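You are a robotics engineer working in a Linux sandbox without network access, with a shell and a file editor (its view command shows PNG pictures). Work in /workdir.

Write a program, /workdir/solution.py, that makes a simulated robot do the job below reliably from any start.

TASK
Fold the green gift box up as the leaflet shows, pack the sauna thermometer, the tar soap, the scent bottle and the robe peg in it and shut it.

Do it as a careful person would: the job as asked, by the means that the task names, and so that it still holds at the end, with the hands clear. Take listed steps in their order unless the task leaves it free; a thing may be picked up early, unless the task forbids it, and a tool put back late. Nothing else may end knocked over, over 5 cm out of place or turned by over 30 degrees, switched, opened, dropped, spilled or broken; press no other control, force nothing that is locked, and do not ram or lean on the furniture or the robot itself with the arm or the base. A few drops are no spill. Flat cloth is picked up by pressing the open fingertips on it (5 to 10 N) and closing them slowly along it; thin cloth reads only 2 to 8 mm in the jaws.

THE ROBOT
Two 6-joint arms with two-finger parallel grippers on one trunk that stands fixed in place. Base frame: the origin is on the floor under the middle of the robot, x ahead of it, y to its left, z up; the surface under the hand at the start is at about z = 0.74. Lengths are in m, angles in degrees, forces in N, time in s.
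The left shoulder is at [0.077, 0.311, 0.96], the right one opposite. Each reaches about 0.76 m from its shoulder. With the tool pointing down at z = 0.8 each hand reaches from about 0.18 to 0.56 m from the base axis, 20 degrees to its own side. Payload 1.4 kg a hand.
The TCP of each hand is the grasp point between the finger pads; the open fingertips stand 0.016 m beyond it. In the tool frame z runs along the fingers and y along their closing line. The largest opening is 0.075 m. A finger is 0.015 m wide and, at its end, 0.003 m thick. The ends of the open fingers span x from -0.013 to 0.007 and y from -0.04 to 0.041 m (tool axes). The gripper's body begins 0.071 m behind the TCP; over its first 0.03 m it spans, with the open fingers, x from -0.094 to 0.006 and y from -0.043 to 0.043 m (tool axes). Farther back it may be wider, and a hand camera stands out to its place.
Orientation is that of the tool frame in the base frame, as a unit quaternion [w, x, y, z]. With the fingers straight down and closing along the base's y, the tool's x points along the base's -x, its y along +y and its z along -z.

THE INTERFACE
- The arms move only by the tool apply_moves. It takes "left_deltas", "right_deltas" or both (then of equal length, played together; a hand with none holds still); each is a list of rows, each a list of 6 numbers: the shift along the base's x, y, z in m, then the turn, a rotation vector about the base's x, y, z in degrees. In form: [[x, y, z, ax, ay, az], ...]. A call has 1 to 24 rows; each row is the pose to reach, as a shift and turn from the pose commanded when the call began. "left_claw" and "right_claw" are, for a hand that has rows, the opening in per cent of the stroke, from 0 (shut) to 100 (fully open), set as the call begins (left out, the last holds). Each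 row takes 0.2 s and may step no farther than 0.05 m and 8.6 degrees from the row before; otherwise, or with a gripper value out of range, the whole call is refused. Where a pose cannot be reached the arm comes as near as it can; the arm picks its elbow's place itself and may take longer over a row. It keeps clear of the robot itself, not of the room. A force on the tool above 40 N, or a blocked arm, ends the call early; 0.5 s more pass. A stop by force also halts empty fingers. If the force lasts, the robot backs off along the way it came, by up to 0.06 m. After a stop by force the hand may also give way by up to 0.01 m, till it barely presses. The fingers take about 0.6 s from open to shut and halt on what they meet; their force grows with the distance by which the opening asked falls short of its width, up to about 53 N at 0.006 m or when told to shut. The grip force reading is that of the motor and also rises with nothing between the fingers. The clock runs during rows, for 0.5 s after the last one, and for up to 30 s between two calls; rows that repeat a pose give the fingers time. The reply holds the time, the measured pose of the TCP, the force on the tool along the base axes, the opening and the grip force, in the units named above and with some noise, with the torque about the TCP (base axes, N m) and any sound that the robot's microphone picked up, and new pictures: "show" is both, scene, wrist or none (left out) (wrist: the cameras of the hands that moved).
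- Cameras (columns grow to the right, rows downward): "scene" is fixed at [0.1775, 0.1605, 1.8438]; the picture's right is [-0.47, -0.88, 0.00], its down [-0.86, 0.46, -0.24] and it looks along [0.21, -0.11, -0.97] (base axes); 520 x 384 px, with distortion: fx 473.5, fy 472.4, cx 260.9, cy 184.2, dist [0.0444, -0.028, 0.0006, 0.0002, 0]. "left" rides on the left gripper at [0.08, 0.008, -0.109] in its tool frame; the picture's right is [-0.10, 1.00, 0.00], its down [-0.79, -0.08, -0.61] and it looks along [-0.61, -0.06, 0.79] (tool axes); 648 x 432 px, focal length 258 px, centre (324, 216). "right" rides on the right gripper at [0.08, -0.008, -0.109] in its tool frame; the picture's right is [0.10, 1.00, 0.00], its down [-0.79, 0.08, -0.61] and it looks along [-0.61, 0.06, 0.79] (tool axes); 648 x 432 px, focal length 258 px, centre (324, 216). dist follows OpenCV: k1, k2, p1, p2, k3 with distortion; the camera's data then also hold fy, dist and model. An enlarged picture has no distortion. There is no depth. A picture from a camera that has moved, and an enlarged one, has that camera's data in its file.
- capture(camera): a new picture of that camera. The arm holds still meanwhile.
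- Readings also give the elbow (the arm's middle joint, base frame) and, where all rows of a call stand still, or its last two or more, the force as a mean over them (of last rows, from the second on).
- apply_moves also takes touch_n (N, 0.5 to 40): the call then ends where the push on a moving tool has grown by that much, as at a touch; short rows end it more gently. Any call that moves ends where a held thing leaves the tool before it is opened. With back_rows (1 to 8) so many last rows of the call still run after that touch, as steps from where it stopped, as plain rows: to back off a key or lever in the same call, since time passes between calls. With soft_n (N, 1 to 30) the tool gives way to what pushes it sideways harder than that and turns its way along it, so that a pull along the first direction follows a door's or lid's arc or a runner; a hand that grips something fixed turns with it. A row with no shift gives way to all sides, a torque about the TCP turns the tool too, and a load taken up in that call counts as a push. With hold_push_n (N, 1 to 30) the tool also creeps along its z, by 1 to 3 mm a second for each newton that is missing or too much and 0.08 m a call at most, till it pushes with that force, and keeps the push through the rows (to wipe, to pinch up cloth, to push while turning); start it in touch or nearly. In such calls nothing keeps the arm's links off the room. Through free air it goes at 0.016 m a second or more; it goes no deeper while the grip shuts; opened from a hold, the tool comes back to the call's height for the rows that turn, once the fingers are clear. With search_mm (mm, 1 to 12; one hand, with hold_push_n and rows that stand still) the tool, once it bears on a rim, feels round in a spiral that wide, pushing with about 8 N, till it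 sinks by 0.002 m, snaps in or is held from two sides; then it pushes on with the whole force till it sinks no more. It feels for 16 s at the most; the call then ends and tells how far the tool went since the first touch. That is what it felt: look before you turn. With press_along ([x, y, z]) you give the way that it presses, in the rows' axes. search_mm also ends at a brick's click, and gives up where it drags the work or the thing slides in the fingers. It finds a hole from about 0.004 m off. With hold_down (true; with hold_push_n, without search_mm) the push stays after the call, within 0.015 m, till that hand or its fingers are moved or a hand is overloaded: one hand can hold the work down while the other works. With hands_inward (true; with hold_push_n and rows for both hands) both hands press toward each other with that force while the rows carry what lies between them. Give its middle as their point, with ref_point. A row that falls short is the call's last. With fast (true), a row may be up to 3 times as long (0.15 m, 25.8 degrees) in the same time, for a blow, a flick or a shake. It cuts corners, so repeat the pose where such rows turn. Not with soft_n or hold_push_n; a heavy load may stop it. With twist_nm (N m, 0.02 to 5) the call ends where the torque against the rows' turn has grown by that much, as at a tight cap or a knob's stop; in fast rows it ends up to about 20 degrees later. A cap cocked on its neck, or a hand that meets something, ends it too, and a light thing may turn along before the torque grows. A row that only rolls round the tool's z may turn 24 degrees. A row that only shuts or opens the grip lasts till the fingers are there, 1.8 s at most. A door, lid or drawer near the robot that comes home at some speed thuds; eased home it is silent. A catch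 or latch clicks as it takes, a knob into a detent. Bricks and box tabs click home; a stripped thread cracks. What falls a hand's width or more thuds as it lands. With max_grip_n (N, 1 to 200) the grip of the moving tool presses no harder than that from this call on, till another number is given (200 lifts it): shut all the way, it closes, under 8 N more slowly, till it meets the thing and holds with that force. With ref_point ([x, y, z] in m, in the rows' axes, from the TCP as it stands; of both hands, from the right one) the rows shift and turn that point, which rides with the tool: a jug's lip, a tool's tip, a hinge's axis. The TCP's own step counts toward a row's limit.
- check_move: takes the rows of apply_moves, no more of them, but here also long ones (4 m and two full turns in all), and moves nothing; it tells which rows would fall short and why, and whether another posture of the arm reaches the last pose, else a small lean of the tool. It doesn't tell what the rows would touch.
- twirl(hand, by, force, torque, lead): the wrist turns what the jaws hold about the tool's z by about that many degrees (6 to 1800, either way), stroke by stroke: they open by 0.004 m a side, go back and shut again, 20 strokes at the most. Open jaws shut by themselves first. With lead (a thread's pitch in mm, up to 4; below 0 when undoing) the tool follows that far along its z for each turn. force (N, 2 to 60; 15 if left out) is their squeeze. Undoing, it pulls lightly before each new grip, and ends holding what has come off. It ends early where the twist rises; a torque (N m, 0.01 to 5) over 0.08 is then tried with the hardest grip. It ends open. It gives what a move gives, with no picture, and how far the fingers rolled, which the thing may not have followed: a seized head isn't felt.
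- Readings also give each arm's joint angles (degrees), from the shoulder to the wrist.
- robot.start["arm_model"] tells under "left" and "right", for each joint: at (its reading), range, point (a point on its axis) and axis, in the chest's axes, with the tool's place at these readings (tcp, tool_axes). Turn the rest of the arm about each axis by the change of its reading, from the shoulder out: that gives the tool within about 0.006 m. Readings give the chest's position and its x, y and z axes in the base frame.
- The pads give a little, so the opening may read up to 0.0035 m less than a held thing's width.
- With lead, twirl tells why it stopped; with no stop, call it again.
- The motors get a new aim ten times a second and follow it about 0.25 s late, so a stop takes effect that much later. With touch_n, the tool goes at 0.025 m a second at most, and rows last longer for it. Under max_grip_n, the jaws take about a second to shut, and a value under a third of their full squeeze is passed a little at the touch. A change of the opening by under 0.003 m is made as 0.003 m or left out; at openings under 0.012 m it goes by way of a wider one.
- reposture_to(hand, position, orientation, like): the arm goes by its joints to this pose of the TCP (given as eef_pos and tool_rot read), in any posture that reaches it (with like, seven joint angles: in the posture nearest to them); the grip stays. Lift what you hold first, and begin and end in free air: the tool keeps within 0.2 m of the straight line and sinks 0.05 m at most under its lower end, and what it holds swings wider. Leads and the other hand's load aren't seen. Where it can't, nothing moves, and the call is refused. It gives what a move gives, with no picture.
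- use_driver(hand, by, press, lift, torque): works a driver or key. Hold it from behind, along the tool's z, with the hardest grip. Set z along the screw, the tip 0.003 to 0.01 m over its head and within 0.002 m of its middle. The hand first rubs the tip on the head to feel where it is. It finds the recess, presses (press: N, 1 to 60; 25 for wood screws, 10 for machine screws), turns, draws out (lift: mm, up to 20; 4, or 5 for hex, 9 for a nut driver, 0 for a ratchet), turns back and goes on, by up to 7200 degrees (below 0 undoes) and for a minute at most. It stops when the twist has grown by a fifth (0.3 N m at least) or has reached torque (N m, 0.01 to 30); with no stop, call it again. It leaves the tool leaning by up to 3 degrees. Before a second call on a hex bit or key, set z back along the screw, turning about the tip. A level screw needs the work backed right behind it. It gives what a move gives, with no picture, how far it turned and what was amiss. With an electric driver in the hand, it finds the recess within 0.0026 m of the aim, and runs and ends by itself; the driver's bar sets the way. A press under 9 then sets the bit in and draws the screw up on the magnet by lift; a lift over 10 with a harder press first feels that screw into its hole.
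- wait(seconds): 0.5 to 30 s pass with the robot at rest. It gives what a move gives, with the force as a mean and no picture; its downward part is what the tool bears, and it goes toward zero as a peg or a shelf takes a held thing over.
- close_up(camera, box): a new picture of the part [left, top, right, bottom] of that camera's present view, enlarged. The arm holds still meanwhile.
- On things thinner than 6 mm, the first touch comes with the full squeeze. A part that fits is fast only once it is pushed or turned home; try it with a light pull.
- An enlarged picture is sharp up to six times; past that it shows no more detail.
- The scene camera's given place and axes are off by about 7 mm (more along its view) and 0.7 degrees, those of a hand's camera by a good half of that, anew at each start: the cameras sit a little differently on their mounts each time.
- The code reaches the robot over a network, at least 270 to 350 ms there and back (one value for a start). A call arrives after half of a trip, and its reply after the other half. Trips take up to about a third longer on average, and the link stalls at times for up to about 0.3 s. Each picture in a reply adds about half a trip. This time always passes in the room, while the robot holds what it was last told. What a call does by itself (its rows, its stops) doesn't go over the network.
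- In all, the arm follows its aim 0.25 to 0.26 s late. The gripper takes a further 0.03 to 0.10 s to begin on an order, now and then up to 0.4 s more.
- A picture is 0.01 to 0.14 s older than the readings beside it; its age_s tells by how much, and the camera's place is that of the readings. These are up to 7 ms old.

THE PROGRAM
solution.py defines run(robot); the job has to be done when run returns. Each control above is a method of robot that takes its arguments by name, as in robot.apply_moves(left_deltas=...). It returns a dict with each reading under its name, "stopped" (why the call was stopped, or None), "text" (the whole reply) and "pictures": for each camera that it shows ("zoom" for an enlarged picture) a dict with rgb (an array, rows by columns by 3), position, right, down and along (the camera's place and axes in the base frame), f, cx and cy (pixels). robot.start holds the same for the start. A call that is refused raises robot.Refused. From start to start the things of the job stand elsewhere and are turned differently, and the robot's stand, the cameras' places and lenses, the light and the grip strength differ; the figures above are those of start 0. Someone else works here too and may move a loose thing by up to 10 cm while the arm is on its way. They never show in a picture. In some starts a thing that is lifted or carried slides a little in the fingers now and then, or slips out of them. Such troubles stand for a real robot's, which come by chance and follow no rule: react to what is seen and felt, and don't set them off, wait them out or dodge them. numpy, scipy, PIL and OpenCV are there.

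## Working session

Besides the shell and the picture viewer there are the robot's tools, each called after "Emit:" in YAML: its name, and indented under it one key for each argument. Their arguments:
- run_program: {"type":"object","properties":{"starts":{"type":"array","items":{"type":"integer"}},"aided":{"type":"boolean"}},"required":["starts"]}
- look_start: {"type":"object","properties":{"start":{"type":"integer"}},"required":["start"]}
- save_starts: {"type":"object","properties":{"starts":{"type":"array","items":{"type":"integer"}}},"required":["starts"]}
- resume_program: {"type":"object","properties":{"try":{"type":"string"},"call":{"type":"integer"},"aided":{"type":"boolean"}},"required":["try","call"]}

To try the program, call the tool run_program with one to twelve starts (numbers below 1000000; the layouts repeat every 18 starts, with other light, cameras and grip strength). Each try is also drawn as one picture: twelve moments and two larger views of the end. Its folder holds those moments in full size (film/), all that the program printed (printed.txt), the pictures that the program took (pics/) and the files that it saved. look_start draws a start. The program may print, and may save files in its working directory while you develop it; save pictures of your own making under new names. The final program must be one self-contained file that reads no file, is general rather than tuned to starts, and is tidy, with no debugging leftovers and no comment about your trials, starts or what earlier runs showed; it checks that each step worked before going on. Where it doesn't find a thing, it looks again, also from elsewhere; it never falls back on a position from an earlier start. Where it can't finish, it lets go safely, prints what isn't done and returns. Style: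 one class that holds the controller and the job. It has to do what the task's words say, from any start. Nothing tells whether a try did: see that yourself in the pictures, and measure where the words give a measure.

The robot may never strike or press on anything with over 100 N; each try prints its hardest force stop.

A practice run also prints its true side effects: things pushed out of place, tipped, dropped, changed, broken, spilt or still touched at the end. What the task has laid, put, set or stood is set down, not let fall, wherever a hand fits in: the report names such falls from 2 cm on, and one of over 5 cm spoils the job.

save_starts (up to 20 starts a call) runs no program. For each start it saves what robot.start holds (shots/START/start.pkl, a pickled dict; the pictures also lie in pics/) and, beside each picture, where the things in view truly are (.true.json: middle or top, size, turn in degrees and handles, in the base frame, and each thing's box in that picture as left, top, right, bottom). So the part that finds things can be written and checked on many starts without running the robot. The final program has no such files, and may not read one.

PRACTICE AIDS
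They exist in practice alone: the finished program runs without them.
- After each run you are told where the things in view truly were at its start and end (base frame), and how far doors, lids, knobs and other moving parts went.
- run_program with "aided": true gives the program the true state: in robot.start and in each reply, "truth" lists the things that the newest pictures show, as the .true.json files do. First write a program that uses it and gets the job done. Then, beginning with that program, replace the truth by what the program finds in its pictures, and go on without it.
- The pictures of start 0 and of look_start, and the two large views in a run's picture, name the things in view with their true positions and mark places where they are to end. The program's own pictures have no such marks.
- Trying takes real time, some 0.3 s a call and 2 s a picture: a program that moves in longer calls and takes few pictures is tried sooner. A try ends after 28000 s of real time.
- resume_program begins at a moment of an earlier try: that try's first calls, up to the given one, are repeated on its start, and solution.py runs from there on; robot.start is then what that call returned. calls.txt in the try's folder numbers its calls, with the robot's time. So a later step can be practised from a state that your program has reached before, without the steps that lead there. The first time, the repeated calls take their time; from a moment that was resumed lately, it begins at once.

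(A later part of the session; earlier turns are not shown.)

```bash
        self.go(hand, aim(opening, 2.5, up=.008), aim(opening, 2.5), aim(opening, 2.5, press))
        self.go(hand, aim(span + .001, 3, press), jaw=span - .016, grip=7, hold=1)
        self.go(hand, aim(span, 3, press), grip=10.5)
        width = self.arms[hand].width
        self.go(hand, aim(width, 3, press), aim(width, -2, press, .2), aim(width - .001, roll / 2, press - 1, .3),
                aim(width - .003, roll, press - 5, .3), grip=16, step=.03, turn=7, ramp=9)
        self.go(hand, aim(STROKE, -8, 8), aim(STROKE, -5, up=.008), aim(STROKE, -5, up=.07),
                jaw=STROKE, grip=200, step=.02, turn=8)
        self.angles[name] = 12

    def hold_down(self, hand, spot, force):
        self.go(hand, lifted(spot, .005), spot, pushing(spot, -Z * force), step=.02)

    def lift_off(self, hand):
        spot = self.goal(hand)
        self.go(hand, spot, lifted(spot, .08), step=.025, ramp=8)

    def sweep(self, name, end):
        """Sweeps a raised panel over to an angle with the outer finger, while the other hand holds the box."""
        recipe, start = EDGES[name], self.angles[name]
        hand, crease = recipe.sweep[0], self.crease(name, *recipe.sweep[1:])
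        spot = tool(apply(self.box, [*recipe.spot, CARD]), *recipe.hold)
        depth = min(.012, crease.length * sincos(start)[0])

        def step(aims, jaw=None, **options):
            holds = [pushing(spot, -Z * recipe.force - .4 * wrench[:3] * [1, 1, 0]) for _, wrench in aims]
            self.move({hand: aims, OTHER[hand]: holds}, jaw and {hand: jaw}, **{'step': .01, 'ramp': 3, **options})

        def edge(angle, force, gap=0, below=depth):
            sin, cos = sincos(angle)
            return self.pad(crease, 1, crease.length * cos + gap, crease.length * sin - below, STROKE, recipe.roll, force)

        def arc(angle, push, below):
            sin, cos = sincos(angle)
            return edge(angle, (-push * cos - 4 * sin, 4 * cos - push * sin), 0, max(depth, below))

        def face(angle, force):
            sin, cos = sincos(angle)
            radius = crease.length - .01
            return self.pad(crease, 1, radius * cos + CARD / 2 * sin, radius * sin + CARD / 2 * (1 - cos), .03, 0,
                            (-force * sin, force * cos))

        self.approach({hand: edge(start, (0, 0), .008)[0], OTHER[hand]: spot}, {hand: STROKE, OTHER[hand]: 0})
        self.hold_down(OTHER[hand], spot, recipe.force)
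        step([edge(start, (0, 0), .008, depth - .002), edge(start, (0, -1), .007), edge(start, (-3, -1))]
             + [edge(start, (-6.5, -1))] * (start < 45), step=.015)
        rise = [arc(*stop) for stop in ((15, 8, 0), (25, 6.5, 0), (35, 4, .004), (50, 2.5, .008), (65, 1, .01), (80, 0, .01))
                if stop[0] > start + 3]
        for aims, ramp in ((rise[:2], 1.5), (rise[2:], 3)):
            if aims:
                step(aims, ramp=ramp)
        angle, force = max(80, start), min(5, recipe.push)
        for _ in range(7):
            ahead = min(end, angle + 38)
            step([face((angle + ahead) / 2, force), face(ahead, force if ahead < end else max(force, recipe.push))], .03)
            out, _, up = apply(inverse(crease.frame) @ self.tip(hand), Y * crease.finger * self.arms[hand].width / 2)
            angle = heading([out, up - .007 * abs(sincos(crease.lean)[0])]) % 360
            if ahead == end and angle > end - 12:
                break
            force = np.clip(force + (ahead - angle) * .09, 3, 12)
        self.wait(3)
        self.angles[name] = np.interp(end, *SPRING_BACK)
        back = [face(angle, 0) for angle in np.linspace(end - 15, self.angles[name] - 20, 4)]
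        step(back + [pushing(self.raised(hand, shift(*crease.frame[:3, 0] * .006) @ back[-1][0], .08), np.zeros(3))],
             step=.015, ramp=6)
        self.lift_off(OTHER[hand])

    def fold_edge(self, name):
        """Folds an outer panel so far over that it springs back to where it should rest."""
        recipe = EDGES[name]
        low, wish, _ = recipe.rest
        ends = [np.interp(wish, *SPRING_BACK[::-1])]

        def fold():
            self.place_box(recipe.station)
            if self.angles[name] < 4:
                return self.nip(name, *recipe.nip)
            if self.angles[name] > wish - 30 and len(ends) > 1:
                ends[-1] = min(172, ends[-1] + (wish - self.angles[name]) / .65)
            self.sweep(name, ends[-1])
            ends.append(ends[-1])

        self.achieve(f'the {name} is not folded up', fold, lambda: self.angles[name] >= low, tries=9)

    # ------------------------------------------------------------------ the ears and the front wall

    def steadying(self, hand):
        """Where a hand holds the blank down while the other works at the far end of the floor."""
        return self.over_box([0, .185, CARD]) if hand == R else self.over_box([0, -.16, CARD], -90, 20, -90)

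    def fold_ear(self, name):
        hand, postures = EARS[name]
        panel, postures = PANELS[name], np.transpose(postures)
        signs = np.sign([panel.outline[0, 0], panel.pivot[1]])

        def aim(angle, force=0, gap=.006):
            frame = panel_frames({panel.parent: 90, name: angle})[name]
            spot = [.1015 + np.interp(angle, (0, 70), (.012, .03)),
                    abs(panel.pivot[1]) + np.interp(angle, (10, 70), (.05, .038))]
            turns = (np.interp(angle, postures[0], values) for values in postures[1:])
            return pushing(self.over_box(apply(frame, [*spot * signs, -gap]), *turns), (self.box @ frame)[:3, 2] * force)

        start, spot = self.angles[name] - 3 if self.angles[name] < 0 else 0, self.steadying(OTHER[hand])
        self.approach({hand: aim(start, 0, .022)[0], OTHER[hand]: spot}, {hand: 0, OTHER[hand]: STROKE})
        self.hold_down(OTHER[hand], spot, 15)
        self.go(hand, aim(start, 0, .022), *map(aim, np.linspace(start, 0, 4)))
        self.go(hand, *(aim(angle, .7) for angle in (*range(15, 166, 15), 170)), step=.012)
        self.wait(2)
        self.go(hand, aim(140), lifted(aim(130)[0], .04))
        self.lift_off(OTHER[hand])
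        self.angles[name] = 92

    def nudge(self, name):
        """Pushes a side a little beyond upright, so that it stays upright."""
        sign, inward = np.sign(PANELS[name].pivot[0]), 1 if self.angles[name] < 91 else -1

        def aim(gap, force=0):
            out = .048 * sincos(91 + 6 * inward)[1] + (.006 + gap) * inward
            return pushing(self.over_box([sign * (.1015 + out), .05 if inward > 0 else .02, .038], 70, 10 - 10 * sign, 70),
                           self.box[:3, 0] * -sign * inward * force)

        self.approach({R: aim(.025)[0], L: self.steadying(L)}, {R: 0, L: STROKE})
        self.hold_down(L, self.steadying(L), 15)
        self.go(R, aim(.025), aim(.012), aim(0, 1.5), step=.01, hold=1)
        self.go(R, aim(.02), lifted(aim(.02)[0], .04))
        self.lift_off(L)
        self.angles[name] = 91

    def fold_ears(self):
        for name in EARS:
            self.achieve(f'the {name} is not folded in', lambda: (self.place_box('tray'), self.fold_ear(name)),
                         lambda: self.angles[name] > 78)
        for name in SIDES_UP:
            self.achieve(f'the {name} is not upright', lambda: self.nudge(name), lambda: 87 < self.angles[name] < 96,
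                         needed=False)

    def roll_front(self):
        """Raises the front wall, rolls the inner wall over the ears and rocks it till its tabs click home."""
        self.place_box('tray')
        rim = apply(panel_frames(self.angles)['inner wall'], [0, -.183, 0])
        if rim[2] < .003:
            return self.nip('wall top', L, .022, inset=.016, press=24, roll=-30)
        crease, spot = self.crease('front wall'), self.over_box([0, .045, CARD], 0, 28, 90)

        def aim(out, up, width, roll, force=(0, 0)):
            return self.pad(crease, -1, out / 1000, up / 1000, width / 1000, roll, force)

        def arc(angle, below, push, lift):
            sin, cos = sincos(angle + 6)
            return aim(100 * cos + 3.5, 100 * sin - below, 0, 20, (-push, lift))

        def over(angle, width, roll=0, force=6, radius=33):
            (sin, cos), (top_sin, top_cos) = sincos(angle), sincos(min(90, .72 * angle))
            return aim(1.5 * cos - 6.7 * top_sin - radius * sin, 49.6 + 6.7 * top_cos + radius * cos + 1.5 * sin,
                       width, roll, (-force * cos, -force * sin))

        def step(*aims, jaw=None, **options):
            self.go(L, *aims, jaw=None if jaw is None else jaw / 1000, **{'step': .012, 'ramp': 3, **options})

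        self.approach({L: aim(115, 6, 0, 20)[0], R: spot}, {L: 0, R: 0})
        self.hold_down(R, spot, 23)
        step(aim(115, 6, 0, 20), aim(104, 6, 0, 20), aim(102, 6, 0, 20, (-4, 1)))
        step(*(arc(*stop) for stop in ((5, 6, 5, 2), (10, 7, 5, 2), (20, 9, 4.5, 1.5), (30, 12, 4, 1), (40, 15, 3.5, 1),
                                       (50, 17, 3, 0), (60, 17, 3, 0), (70, 17, 3, 0), (80, 17, 3, 0))))
        step(over(25, 0, 15, 4, 28))
        step(over(60, 48, 8, 5, 30), jaw=48, step=.02)
        step(over(75, 48, 4), over(90, 48))
        step(over(105, 44), over(120, 42), jaw=44)
        step(over(135, 35), jaw=35)
        step(over(150, 27), jaw=27, grip=20)
        step(over(165, 18, 0, 4), jaw=18, hold=1)
        step(aim(-16, 17, 18, 0), jaw=0, grip=200, hold=12)
        clicks = 0
        for roll in (12, 0, 12, 0, -8, 0, -12, 0, 12, 0, -12, 0):
            step(aim(-9, 18, 11, roll), hold=2)
            clicks += self.reply['text'].count('click')
            if clicks > 1 and not roll:
                break
        step(aim(-15, 20, 24, 0), jaw=24, hold=1)
        step(aim(-15, 65, 24, 0))
        step(aim(-3, 65, 0, 0), jaw=0, hold=1)
        step(aim(-3, 51, 0, 0, (0, -5)), aim(-3, 51, 0, 0, (0, -24)), hold=3)
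        step(aim(-3, 51, 0, 0), aim(-3, 70, 0, 0), ramp=6)
        self.lift_off(R)
        self.angles.update({'front wall': 90, 'wall top': 90, 'inner wall': 90})
E
cat > src/60_lid.py <<'E'

    # ------------------------------------------------------------------ the lid

    def on_lid(self, back, lid, along, gap=0):
        """A spot off the lid's outer face with the back wall and the lid at these angles, and the way in."""
        frame = panel_frames({'back wall': back, 'lid': lid})['lid']
        return apply(frame, [0, .1297 + along, -gap]), frame[:3, 2]

    def at_lid(self, place, tilt, force=(0, 0, 0)):
        return pushing(self.over_box(place, 0, tilt, 90), self.box[:3, :3] @ force)

    def raise_lid(self):
        """Raises the back wall and the lid, while the left hand holds the front wall."""
        def on(back, lid, tilt=20, force=2, along=.132, down=0):
            place, inward = self.on_lid(back, lid, along, .002)
            return self.at_lid(place, tilt, inward * force - Z * down)

        def arc(angle, push, lift, gap=0):
            sin, cos = sincos(angle)
            return self.at_lid([0, .0766 + .202 * cos + gap, .202 * sin - .02], 20, (0, -push, lift))

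        def swing(angle, force):
            turn = self.box @ about(PANELS['back wall'].pivot, X, angle) @ inverse(self.box)
            return pushing(turn @ flap, turn[:3, 2] * force)

        wall = self.pad(self.crease('front wall'), -1, -.003, .024, 0, 0)[0]
        flap = self.over_box([0, .2827 + .013 * sincos(self.angles['flap'])[1], .014], 0, 8, 90)
        self.approach({L: wall, R: flap}, {L: .0375, R: .045})
        self.move({L: [wall], R: [flap]}, step=.02)
        self.go(L, wall, jaw=0, hold=2)
        self.go(R, flap, jaw=0, grip=20, hold=2)
        self.go(R, swing(5, 1), swing(15, 2), swing(28, 2), swing(38, 2), step=.025)
        self.trace('swung')
        self.go(R, swing(24, 1), swing(10, 0), step=.025)
        self.go(R, swing(10, 0), lifted(swing(10, 0)[0], .05), jaw=.045, grip=200)
        self.trace('set')
        self.go(R, lifted(arc(8, 0, 0, .035)[0], .07), jaw=0, step=.03)
        self.go(R, arc(8, 0, 0, .035), arc(8, 2, 0))
        self.go(R, *(arc(angle, 2.5, 1) for angle in (15, 25, 35, 45)), *(arc(angle, 2, .5) for angle in (55, 65, 75)),
                on(85, 0), on(85, 12), on(85, 25), ramp=3)
        self.trace('raised')
        self.go(R, on(85, 8, 20, 1), on(70, 5, 20, .5), on(55, 3, 25, 0), on(35, 3, 30, 0, .142), step=.025)
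        self.go(L, wall, wall, wall, lifted(wall, .05), jaw=.0225, step=.02)
        self.trace('loose')
        brace = self.over_box([0, -.083, .045], 0, 40, -90) @ shift(0, -.006, 0)
        self.go(L, brace @ shift(0, 0, -.025), jaw=.012, step=.03)
        self.go(L, brace, pushing(brace, [0, -3, -10]), ramp=5)
        self.go(R, on(55, 3, 25, 1), on(70, 5, 20, 1.5), on(85, 10, down=.7),
                *(on(90, lid, down=.7) for lid in (20, 32, 44, 56)))
        self.trace('half')
        return brace

    def shut_lid(self):
        """Lowers the lid with the right hand and tucks its flap behind the front wall with the left."""
        def span(lid, force=3.5, brace=0, along=.0635, tilt=None):
            place, inward = self.on_lid(90, lid, along, .001)
            tilt = tilt or np.degrees(np.arccos((.0835 - place[1]) / STROKE))
            return pushing(self.over_box(place, 0, tilt, 90) @ shift(0, -STROKE / 2, 0),
                           self.box[:3, :3] @ (inward * force - Y * brace), apply(self.box, place))

        def before(y, z):
            return self.over_box([0, y, z], 0, 50, -90)

        def tuck(lid, flap, force=0, along=.031, gap=0):
            frame = panel_frames({'back wall': 90, 'lid': lid, 'flap': flap})['flap']
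            return pushing(before(*apply(frame, [0, .2827 + along, -CARD / 2 - gap])[1:]),
                           self.box[:3, :3] @ [0, force, -.2 * force])

        self.place_box('lid')
        brace = self.raise_lid()
        self.go(R, span(50, 2, along=.11, tilt=30), jaw=STROKE, step=.03)
        self.go(R, span(50, tilt=35), step=.01)
        self.go(L, brace, brace @ shift(0, 0, -.03), jaw=.018, ramp=5)
        self.go(L, before(-.125, .095), jaw=0)
        self.go(R, span(60), span(68), hold=1)
        self.angles.update({'back wall': 90, 'lid': 65})
        self.measure([self.photo(L)])
        lid = self.angles['lid']
        self.go(L, tuck(lid, 53, gap=.012), tuck(lid, 53, 1), step=.008)
        for stops in (((65, 3), (80, 5)), ((95, 6.5), (112, 7.5))):
            self.move({L: [tuck(lid, *stop) for stop in stops], R: [span(68, brace=force) for _, force in stops]},
                      step=.005, hold=2)
            self.trace('pushed')
        self.move({L: [tuck(75, 110, 7.5, .027), tuck(81, 105, 7, .018)], R: [span(76, 5, 7), span(83, 6, 6)]},
                  step=.004, hold=1)
        self.trace('in')
        self.move({L: [tuck(81, 100, 0, .018), before(-.1, .07), before(-.14, .1)], R: [span(84, 6)]}, ramp=4)
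        self.go(R, span(88, 10), span(91, 20), hold=2, ramp=3)
        self.go(R, span(90, 0), span(80, 0), lifted(span(80, 0)[0], .07))
        self.angles.update({'back wall': 90, 'lid': 92, 'flap': 88})

    def trace(self, tag):
        pass
E
cat > src/70_job.py <<'E'

    # ------------------------------------------------------------------ the job

    def achieve(self, failure, act, done, tries=5, look=True, needed=True):
        """Acts and looks again till something is done."""
        for _ in range(tries):
            if done():
                return
            try:
                act()
            except RuntimeError as trouble:
                self.note(trouble)
                self.let_go()
            if look:
                self.observe()
        if needed and not done():
            raise Unfinished(failure)

    def note(self, trouble):
        print('Trying again:', trouble)

    def locate_blank(self):
        for further in (False, True, False):
            self.overview = self.survey(further)
            self.box = self.find_blank(self.overview)
            if self.box is not None:
                self.leaflet = self.find_leaflet(self.overview)
                return
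        raise Unfinished('the flat box is nowhere to be seen')

    def look_around(self):
        """Finds the blank, calibrates the arms on it, and maps the table."""
        self.locate_blank()
        if self.box[1, 1] > 0:
            self.leaflet = None
            self.set_up_arms(mirrored=True)
            self.let_go()
            self.locate_blank()
        chance, photos = np.random.default_rng(0), []
        self.park(L, R)
        for hand in SIDE:
            spots = (tool(apply(self.box, [0, y, .07]), -60 * SIDE[hand], tilt, -60 * SIDE[hand])
                     for tilt in (0, 20, 40) for y in (.07, .15, 0, .22, -.05, .28))
            self.travel({hand: next((spot for spot in spots if self.reaches(hand, spot, .03)), self.rest(hand))},
                        {hand: STROKE}, hold=2)
            self.sight_fingertips(hand)
            photos += self.blank_photos(hand, 10, chance)
        self.calibrate(photos)
        self.first_box, self.leaflet = self.box, self.find_leaflet(self.overview)
        self.room = self.map_table(self.overview)
        self.stations = {name: self.plan_station(*station) for name, station in STATIONS.items()}
        self.search(list(THINGS), self.overview)

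    def steps(self):
        return [self.look_around, self.clear_table, self.observe,
                partial(self.fold_edge, 'far side'), partial(self.fold_edge, 'near side'), self.fold_ears,
                partial(self.achieve, 'the front wall is not locked', self.roll_front,
                        lambda: min(self.angles[name] for name in ('front wall', 'wall top', 'inner wall')) > 75, 7),
                partial(self.fold_edge, 'far wing'), partial(self.fold_edge, 'near wing'), partial(self.fold_edge, 'flap'),
                partial(self.place_box, 'lid'), *(partial(self.pack, name) for name in THINGS),
                partial(self.achieve, 'the lid is not shut', self.shut_lid, lambda: self.angles['lid'] > 86, 1)]

    def run(self):
        try:
            for step in self.steps():
                step()
            self.park(L, R)
        except (Unfinished, RuntimeError, self.robot.Refused) as trouble:
            self.let_go()
            print('The job is not finished:', trouble)
E
python3 - <<'E'
s=open('/workdir/src/10_head.py').read()
s=s.replace("from types import SimpleNamespace","from functools import cache, partial\nfrom itertools import product\nfrom types import SimpleNamespace")
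s=s.replace("# For each ear, the","# How far a panel is swept over, and where it then comes to rest.\nSPRING_BACK = ((80, 102, 130, 153, 160, 172), (38, 53, 76, 89, 96, 104))\n\n# For each ear, the")
open('/workdir/src/10_head.py','w').write(s)
s=open('/workdir/dev/har.py').read()
s=s.replace("    def save(s):",'''    USE_TRUTH=True
    def state(s,a=None):
        a=a or s.tangles(); B=s.tbox()
        return f"box {B[0,3]:.3f},{B[1,3]:.3f},{heading(B[:,0])%360:.0f} "+' '.join(f'{short(k)}={v:.0f}' for k,v in a.items() if abs(v)>.5)
    def trace(s,tag):
        if s.robot.truth: s.log(tag,s.state(),'e',*[((s.tip(h)-s.goal(h))[:3,3]@s.box[:3,:3]*1000).round().astype(int) for h in (L,R)])
    def note(s,t): s.log('TROUBLE',t,'|','>'.join(f'{f.name}:{f.lineno}' for f in traceback.extract_tb(t.__traceback__)))
    def calibrate(s,photos):
        r=super().calibrate(photos); s.log('cal',len(photos),np.sort(r)[[len(r)//2,-2,-1]].round(1))
        if s.robot.truth: s.align()
        return r
    def measure(s,photos):
        s.box=s.tbox(); s.angles.update(s.tangles()); s.log('seen',s.state())
    def check_box(s,hands):
        for h in hands[:1]: s.photo(h)
    def find_thing(s,name,photos,around=None):
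        F=super().find_thing(name,photos,around); e=''
        if F is not None and name in s.robot.truth: d=inverse(s.tthing(name))@F; e=f"err {d[0,3]*1000:.0f},{d[1,3]*1000:.0f},{heading(d[:,0]):.0f} at {F[0,3]:.2f},{F[1,3]:.2f} tilt {s.robot.truth[name]['tilt']}"
        s.log('thing',name[-6:],len(photos),f'{s.last_score:.2f}',e); return F
    def play(s,first=0,last=99):
        for i,step in enumerate(s.steps()):
            if first<=i<=last: step(); s.mark(f's{i}')
    def save(s):''')
open('/workdir/dev/har.py','w').write(s)
E
python3 dev/mk.py; cat > /tmp/v10.py <<'E'
import sys; sys.path.insert(0,'/workdir/dev')
from har import *
for s in (1,3,11,14,15,17):
    b,S=load(f'079_start{s}'); P=S[8:16] if s==1 else S[:8]
    b.first_box=b.box; b.leaflet=b.find_leaflet(P); b.room=b.map_table(P); t=time.time()
    print(s,' '.join(f"{T[0,3]:.3f},{T[1,3]:.3f},{heading(T[:,0])%360:.0f}" for T in [b.plan_station(*v) for v in STATIONS.values()]),round(time.time()-t,1))
E
python3 /tmp/v10.py
cat > solution.py <<'E'
import sys; sys.path.insert(0,'/workdir/dev')
from har import *
def run(robot): guarded(robot,lambda b:b.play(0,4))
E
```

```text
1 0.371,0.029,185 0.379,0.046,173 0.378,0.005,180 0.350,0.200,180 0.380,0.230,175 0.350,0.000,180 0.9
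3 0.336,-0.011,191 0.364,0.046,179 0.368,-0.005,180 0.345,0.200,180 0.370,0.230,172 0.350,0.000,180 0.8
11 0.371,0.029,185 0.379,0.046,173 0.378,0.005,180 0.350,0.200,180 0.380,0.230,175 0.350,0.000,180 0.8
14 0.371,0.029,185 0.379,0.046,173 0.378,0.005,180 0.350,0.200,180 0.380,0.230,175 0.350,0.000,180 0.8
15 0.371,0.029,185 0.379,0.046,173 0.378,0.005,180 0.350,0.200,180 0.380,0.230,175 0.350,0.000,180 0.8
17 0.371,0.029,185 0.379,0.046,173 0.378,0.015,180 0.350,0.200,180 0.380,0.230,175 0.355,0.030,180 1.0
```

Emit:
run_program:
  starts: [0,3,17]
  aided: true

```text
start 0: the program ran to its end; ended at 354 s after 152 calls; force stops 0; side effects: none; picture: runs/080_start0/film.png
truly, at the start (base frame, m): green gift box middle [0.347, 0.009, 0.741], turned -166.0 degrees; sauna thermometer middle [0.52, 0.206, 0.752], turned 115.0 degrees; green gift box inside top [0.348, 0.008, 0.743], turned -166.0 degrees; tar soap middle [0.466, 0.365, 0.752], turned -55.0 degrees; scent bottle middle [0.255, -0.38, 0.752], turned -120.0 degrees; robe peg middle [0.385, -0.379, 0.755], turned 104.0 degrees; green gift box lid middle [0.396, -0.191, 0.741], turned to 0.0 degrees (shut 90.0, open 0.0); green gift box right lid wing middle [0.285, -0.222, 0.741], turned to 0.0 degrees (shut 90.0, open 0.0); green gift box back wall middle [0.372, -0.094, 0.741], turned to -0.0 degrees (shut 90.0, open 0.0); green gift box right back ear middle [0.25, -0.123, 0.741], turned to 0.0 degrees (shut 90.0, open 0.0); green gift box lid flap middle [0.419, -0.284, 0.741], turned to 0.0 degrees (shut 90.0, open 0.0); green gift box left lid wing middle [0.509, -0.167, 0.741], turned to 0.0 degrees (shut 90.0, open 0.0); green gift box left back ear middle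 [0.494, -0.063, 0.741], turned to 0.0 degrees (shut 90.0, open 0.0); green gift box right side middle [0.225, -0.021, 0.741], turned to 0.0 degrees (shut 90.0, open 0.0); green gift box left side middle [0.469, 0.039, 0.741], turned to 0.0 degrees (shut 90.0, open 0.0); green gift box front wall middle [0.322, 0.112, 0.741], turned to -0.0 degrees (shut 90.0, open 0.0)
truly, at the end (base frame, m): green gift box middle [0.367, 0.031, 0.741], turned -169.0 degrees; sauna thermometer middle [0.327, 0.516, 0.752], turned -141.0 degrees; green gift box inside top [0.368, 0.029, 0.743], turned -169.0 degrees; tar soap middle [0.452, 0.422, 0.752], turned 18.0 degrees; scent bottle middle [0.31, -0.49, 0.752], turned 141.0 degrees; robe peg middle [0.406, -0.41, 0.755], turned 115.0 degrees; green gift box wall top middle [0.341, 0.162, 0.742], turned to 0.0 degrees (shut 90.0, open 0.0); green gift box inner wall middle [0.336, 0.188, 0.742], turned to 0.0 degrees (shut 90.0, open 0.0); green gift box front wall middle [0.347, 0.135, 0.742], turned to 0.0 degrees (shut 90.0, open 0.0); green gift box lid flap middle [0.427, -0.265, 0.741], turned to 0.0 degrees (shut 90.0, open 0.0); green gift box lid middle [0.408, -0.171, 0.742], turned to -0.0 degrees (shut 90.0, open 0.0); green gift box right lid wing middle [0.295, -0.197, 0.742], turned to 0.0 degrees (shut 90.0, open 0.0); green gift box left front ear middle [0.469, 0.161, 0.742], turned to 0.0 degrees (shut 90.0, open 0.0); green gift box right front ear middle [0.223, 0.112, 0.742], turned to 0.0 degrees (shut 90.0, open 0.0); green gift box left lid wing middle [0.522, -0.151, 0.742], turned to 0.2 degrees (shut 90.0, open 0.0); green gift box back wall middle [0.388, -0.073, 0.742], turned to 0.0 degrees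 (shut 90.0, open 0.0)
truly, parts that move: green gift box lid turns from 90 (shut) to 0 (open) degrees: 0 at the start, 0 to 0 on the way, -0 at the end; green gift box right lid wing turns from 90 (shut) to 0 (open) degrees: 0 at the start, 0 to 0 on the way, 0 at the end; green gift box back wall turns from 90 (shut) to 0 (open) degrees: -0 at the start, -0 to -0 on the way, 0 at the end; green gift box right back ear turns from 90 (shut) to 0 (open) degrees: 0 at the start, 0 to 0.2 on the way, 0.2 at the end; green gift box lid flap turns from 90 (shut) to 0 (open) degrees: 0 at the start, 0 to 0 on the way, 0 at the end; green gift box left lid wing turns from 90 (shut) to 0 (open) degrees: 0 at the start, 0 to 0.2 on the way, 0.2 at the end; green gift box left back ear turns from 90 (shut) to 0 (open) degrees: 0 at the start, 0 to 0.2 on the way, 0.2 at the end; green gift box right side turns from 90 (shut) to 0 (open) degrees: 0 at the start, 0 to 0.1 on the way, 0.1 at the end
  ~~~~~~~~~~~~^^^^^^^^^^^^^^^^^^^^^^^^^^^^^^^^^^^^^^^^^^^^^^^^^^^^^^^^^^^^^^^^^^^^^^^^^^^^^^^^^
                 lambda: (np.array(apart(self.box, target)) < (.008, 3)).all())
                 ^^^^^^^^^^^^^^^^^^^^^^^^^^^^^^^^^^^^^^^^^^^^^^^^^^^^^^^^^^^^^^
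  File "/workdir/dev/sol.py", line 1440, in achieve
    raise Unfinished(failure)
sol.Unfinished: the box is not where the hands can work on it

start 3: the program ran to its end; ended at 721 s after 299 calls; force stops 0; side effects: none; picture: runs/080_start3/film.png
truly, at the start (base frame, m): green gift box middle [0.283, 0.065, 0.741], turned 171.0 degrees; sauna thermometer middle [0.444, 0.355, 0.752], turned -81.0 degrees; green gift box inside top [0.283, 0.063, 0.743], turned 171.0 degrees; tar soap middle [0.264, 0.345, 0.752], turned 167.0 degrees; scent bottle middle [0.508, -0.36, 0.752], turned 28.0 degrees; robe peg middle [0.347, -0.393, 0.755], turned -178.0 degrees; green gift box front wall middle [0.299, 0.169, 0.741], turned to -0.0 degrees (shut 90.0, open 0.0); green gift box wall top middle [0.303, 0.196, 0.741], turned to -0.0 degrees (shut 90.0, open 0.0); green gift box inner wall middle [0.307, 0.223, 0.741], turned to -0.0 degrees (shut 90.0, open 0.0); green gift box left front ear middle [0.423, 0.152, 0.741], turned to -0.0 degrees (shut 90.0, open 0.0); green gift box left side middle [0.407, 0.046, 0.741], turned to 0.0 degrees (shut 90.0, open 0.0); green gift box right front ear middle [0.175, 0.19, 0.741], turned to -0.0 degrees (shut 90.0, open 0.0); green gift box right side middle [0.159, 0.083, 0.741], turned to 0.0 degrees (shut 90.0, open 0.0); green gift box back wall middle [0.267, -0.04, 0.741], turned to -0.0 degrees (shut 90.0, open 0.0); green gift box left back ear middle [0.391, -0.058, 0.741], turned to 0.0 degrees (shut 90.0, open 0.0); green gift box lid flap middle [0.238, -0.234, 0.741], turned to 0.0 degrees (shut 90.0, open 0.0)
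truly, at the end (base frame, m): green gift box middle [0.283, 0.065, 0.741], turned 171.0 degrees; sauna thermometer middle [0.439, 0.409, 0.752], turned -162.0 degrees; green gift box inside top [0.283, 0.063, 0.743], turned 171.0 degrees; tar soap middle [0.265, 0.35, 0.752], turned 167.0 degrees; scent bottle middle [0.38, -0.553, 0.752], turned -40.0 degrees; robe peg middle [0.379, -0.412, 0.755], turned -168.0 degrees; green gift box lid flap middle [0.238, -0.234, 0.741], turned to 0.0 degrees (shut 90.0, open 0.0); green gift box left lid wing middle [0.366, -0.16, 0.741], turned to 0.0 degrees (shut 90.0, open 0.0); green gift box lid middle [0.252, -0.139, 0.741], turned to 0.0 degrees (shut 90.0, open 0.0); green gift box inner wall middle [0.307, 0.223, 0.741], turned to -0.0 degrees (shut 90.0, open 0.0); green gift box wall top middle [0.303, 0.196, 0.741], turned to -0.0 degrees (shut 90.0, open 0.0); green gift box right front ear middle [0.175, 0.19, 0.741], turned to -0.0 degrees (shut 90.0, open 0.0); green gift box front wall middle [0.299, 0.169, 0.741], turned to -0.0 degrees (shut 90.0, open 0.0); green gift box left back ear middle [0.391, -0.058, 0.741], turned to 0.0 degrees (shut 90.0, open 0.0); green gift box back wall middle [0.267, -0.04, 0.741], turned to -0.0 degrees (shut 90.0, open 0.0); green gift box left front ear middle [0.423, 0.152, 0.741], turned to -0.0 degrees (shut 90.0, open 0.0)
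truly, parts that move: green gift box front wall turns from 90 (shut) to 0 (open) degrees: -0 at the start, -0 to -0 on the way, -0 at the end; green gift box wall top turns from 90 (shut) to 0 (open) degrees: -0 at the start, -0 to -0 on the way, -0 at the end; green gift box inner wall turns from 90 (shut) to 0 (open) degrees: -0 at the start, -0 to -0 on the way, -0 at the end; green gift box left front ear turns from 90 (shut) to 0 (open) degrees: -0 at the start, -0 to -0 on the way, -0 at the end; green gift box left side turns from 90 (shut) to 0 (open) degrees: 0 at the start, 0 to 0 on the way, 0 at the end; green gift box right front ear turns from 90 (shut) to 0 (open) degrees: -0 at the start, -0 to -0 on the way, -0 at the end; green gift box right side turns from 90 (shut) to 0 (open) degrees: 0 at the start, 0 to 0 on the way, 0 at the end; green gift box back wall turns from 90 (shut) to 0 (open) degrees: -0 at the start, -0 to -0 on the way, -0 at the end
f.bring(name, cache(partial(spots, name)), .042),
    ~~~~~~~~~~~~^^^^^^^^^^^^^^^^^^^^^^^^^^^^^^^^^^^^^^^^^^^^^^^^^^^^^^^^^^^^^^^^^^^^^^^^^^^^^^^^^^^^^^^^^^
                 lambda: not in_the_way(name), look=False)
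                 ^^^^^^^^^^^^^^^^^^^^^^^^^^^^^^^^^^^^^^^^^
  File "/workdir/dev/sol.py", line 1440, in achieve
    raise Unfinished(failure)
sol.Unfinished: the tar soap is in the way

start 17: the program ran to its end; ended at 219 s after 89 calls; force stops 0; side effects: none; picture: runs/080_start17/film.png
truly, at the start (base frame, m): green gift box middle [0.257, 0.26, 0.741], turned -121.0 degrees; sauna thermometer middle [0.057, 0.525, 0.752], turned 85.0 degrees; green gift box inside top [0.258, 0.259, 0.743], turned -121.0 degrees; tar soap middle [0.196, 0.553, 0.752], turned -101.0 degrees; scent bottle middle [0.358, -0.057, 0.752], turned 43.0 degrees; robe peg middle [0.501, -0.034, 0.755], turned 138.0 degrees; green gift box left side middle [0.321, 0.368, 0.741], turned to 0.0 degrees (shut 90.0, open 0.0); green gift box front wall middle [0.166, 0.314, 0.741], turned to -0.0 degrees (shut 90.0, open 0.0); green gift box back wall middle [0.348, 0.206, 0.741], turned to -0.0 degrees (shut 90.0, open 0.0); green gift box wall top middle [0.143, 0.328, 0.741], turned to -0.0 degrees (shut 90.0, open 0.0); green gift box left front ear middle [0.229, 0.423, 0.741], turned to -0.0 degrees (shut 90.0, open 0.0); green gift box left back ear middle [0.412, 0.314, 0.741], turned to 0.0 degrees (shut 90.0, open 0.0); green gift box right side middle [0.193, 0.152, 0.741], turned to 0.0 degrees (shut 90.0, open 0.0); green gift box inner wall middle [0.119, 0.342, 0.741], turned to -0.0 degrees (shut 90.0, open 0.0); green gift box right back ear middle [0.283, 0.099, 0.741], turned to 0.0 degrees (shut 90.0, open 0.0); green gift box lid middle [0.434, 0.155, 0.741], turned to 0.0 degrees (shut 90.0, open 0.0)
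truly, at the end (base frame, m): green gift box middle [0.257, 0.26, 0.741], turned -121.0 degrees; sauna thermometer middle [0.057, 0.525, 0.752], turned 85.0 degrees; green gift box inside top [0.258, 0.259, 0.743], turned -121.0 degrees; tar soap middle [0.196, 0.553, 0.752], turned -101.0 degrees; scent bottle middle [0.358, -0.057, 0.752], turned 43.0 degrees; robe peg middle [0.501, -0.034, 0.755], turned 138.0 degrees; green gift box left side middle [0.321, 0.368, 0.741], turned to 0.0 degrees (shut 90.0, open 0.0); green gift box left front ear middle [0.229, 0.423, 0.741], turned to -0.0 degrees (shut 90.0, open 0.0); leaflet middle [0.483, 0.5, 0.873], turned -47.0 degrees; green gift box left back ear middle [0.412, 0.314, 0.741], turned to 0.0 degrees (shut 90.0, open 0.0); green gift box front wall middle [0.166, 0.314, 0.741], turned to -0.0 degrees (shut 90.0, open 0.0); green gift box wall top middle [0.143, 0.328, 0.741], turned to -0.0 degrees (shut 90.0, open 0.0); green gift box inner wall middle [0.119, 0.342, 0.741], turned to -0.0 degrees (shut 90.0, open 0.0); green gift box back wall middle [0.348, 0.206, 0.741], turned to -0.0 degrees (shut 90.0, open 0.0); green gift box left lid wing middle [0.496, 0.252, 0.741], turned to 0.0 degrees (shut 90.0, open 0.0); green gift box right side middle [0.193, 0.152, 0.741], turned to 0.0 degrees (shut 90.0, open 0.0)
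truly, parts that move: green gift box left side turns from 90 (shut) to 0 (open) degrees: 0 at the start, 0 to 0 on the way, 0 at the end; green gift box front wall turns from 90 (shut) to 0 (open) degrees: -0 at the start, -0 to -0 on the way, -0 at the end; green gift box back wall turns from 90 (shut) to 0 (open) degrees: -0 at the start, -0 to -0 on the way, -0 at the end; green gift box wall top turns from 90 (shut) to 0 (open) degrees: -0 at the start, -0 to -0 on the way, -0 at the end; green gift box left front ear turns from 90 (shut) to 0 (open) degrees: -0 at the start, -0 to -0 on the way, -0 at the end; green gift box left back ear turns from 90 (shut) to 0 (open) degrees: 0 at the start, 0 to 0 on the way, 0 at the end; green gift box right side turns from 90 (shut) to 0 (open) degrees: 0 at the start, 0 to 0 on the way, 0 at the end; green gift box inner wall turns from 90 (shut) to 0 (open) degrees: -0 at the start, -0 to -0 on the way, -0 at the end
play
    if first<=i<=last: step(); s.mark(f's{i}')
                       ~~~~^^
  File "/workdir/dev/sol.py", line 1475, in look_around
    self.search(list(THINGS), self.overview)
    ~~~~~~~~~~~^^^^^^^^^^^^^^^^^^^^^^^^^^^^^
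  File "/workdir/dev/sol.py", line 921, in search
    raise Unfinished(f'the {names[0]} is nowhere to be seen')
sol.Unfinished: the sauna thermometer is nowhere to be seen
```

```bash
cd /workdir && wc -l src/*.py dev/*.py && ls runs | tail -5
```

```text
   304 src/10_head.py
   282 src/20_arms.py
   266 src/30_see.py
    69 src/35_things.py
   191 src/40_handle.py
   218 src/50_fold.py
    93 src/60_lid.py
    70 src/70_job.py
     4 src/90_run.py
   109 dev/boxmodel.py
    16 dev/cal1.py
    34 dev/cal2.py
    11 dev/cal3.py
    28 dev/cal4.py
   119 dev/core.py
   187 dev/ctl.py
    36 dev/dry.py
   472 dev/ex.py
    36 dev/fitcoll.py
    34 dev/fold1.py
   103 dev/har.py
     5 dev/mk.py
    41 dev/search.py
    39 dev/shape.py
  1497 dev/sol.py
    23 dev/tips.py
    31 dev/x1.py
    33 dev/x_cal.py
  4351 total
079_start17
079_start3
080_start0
080_start17
080_start3
```

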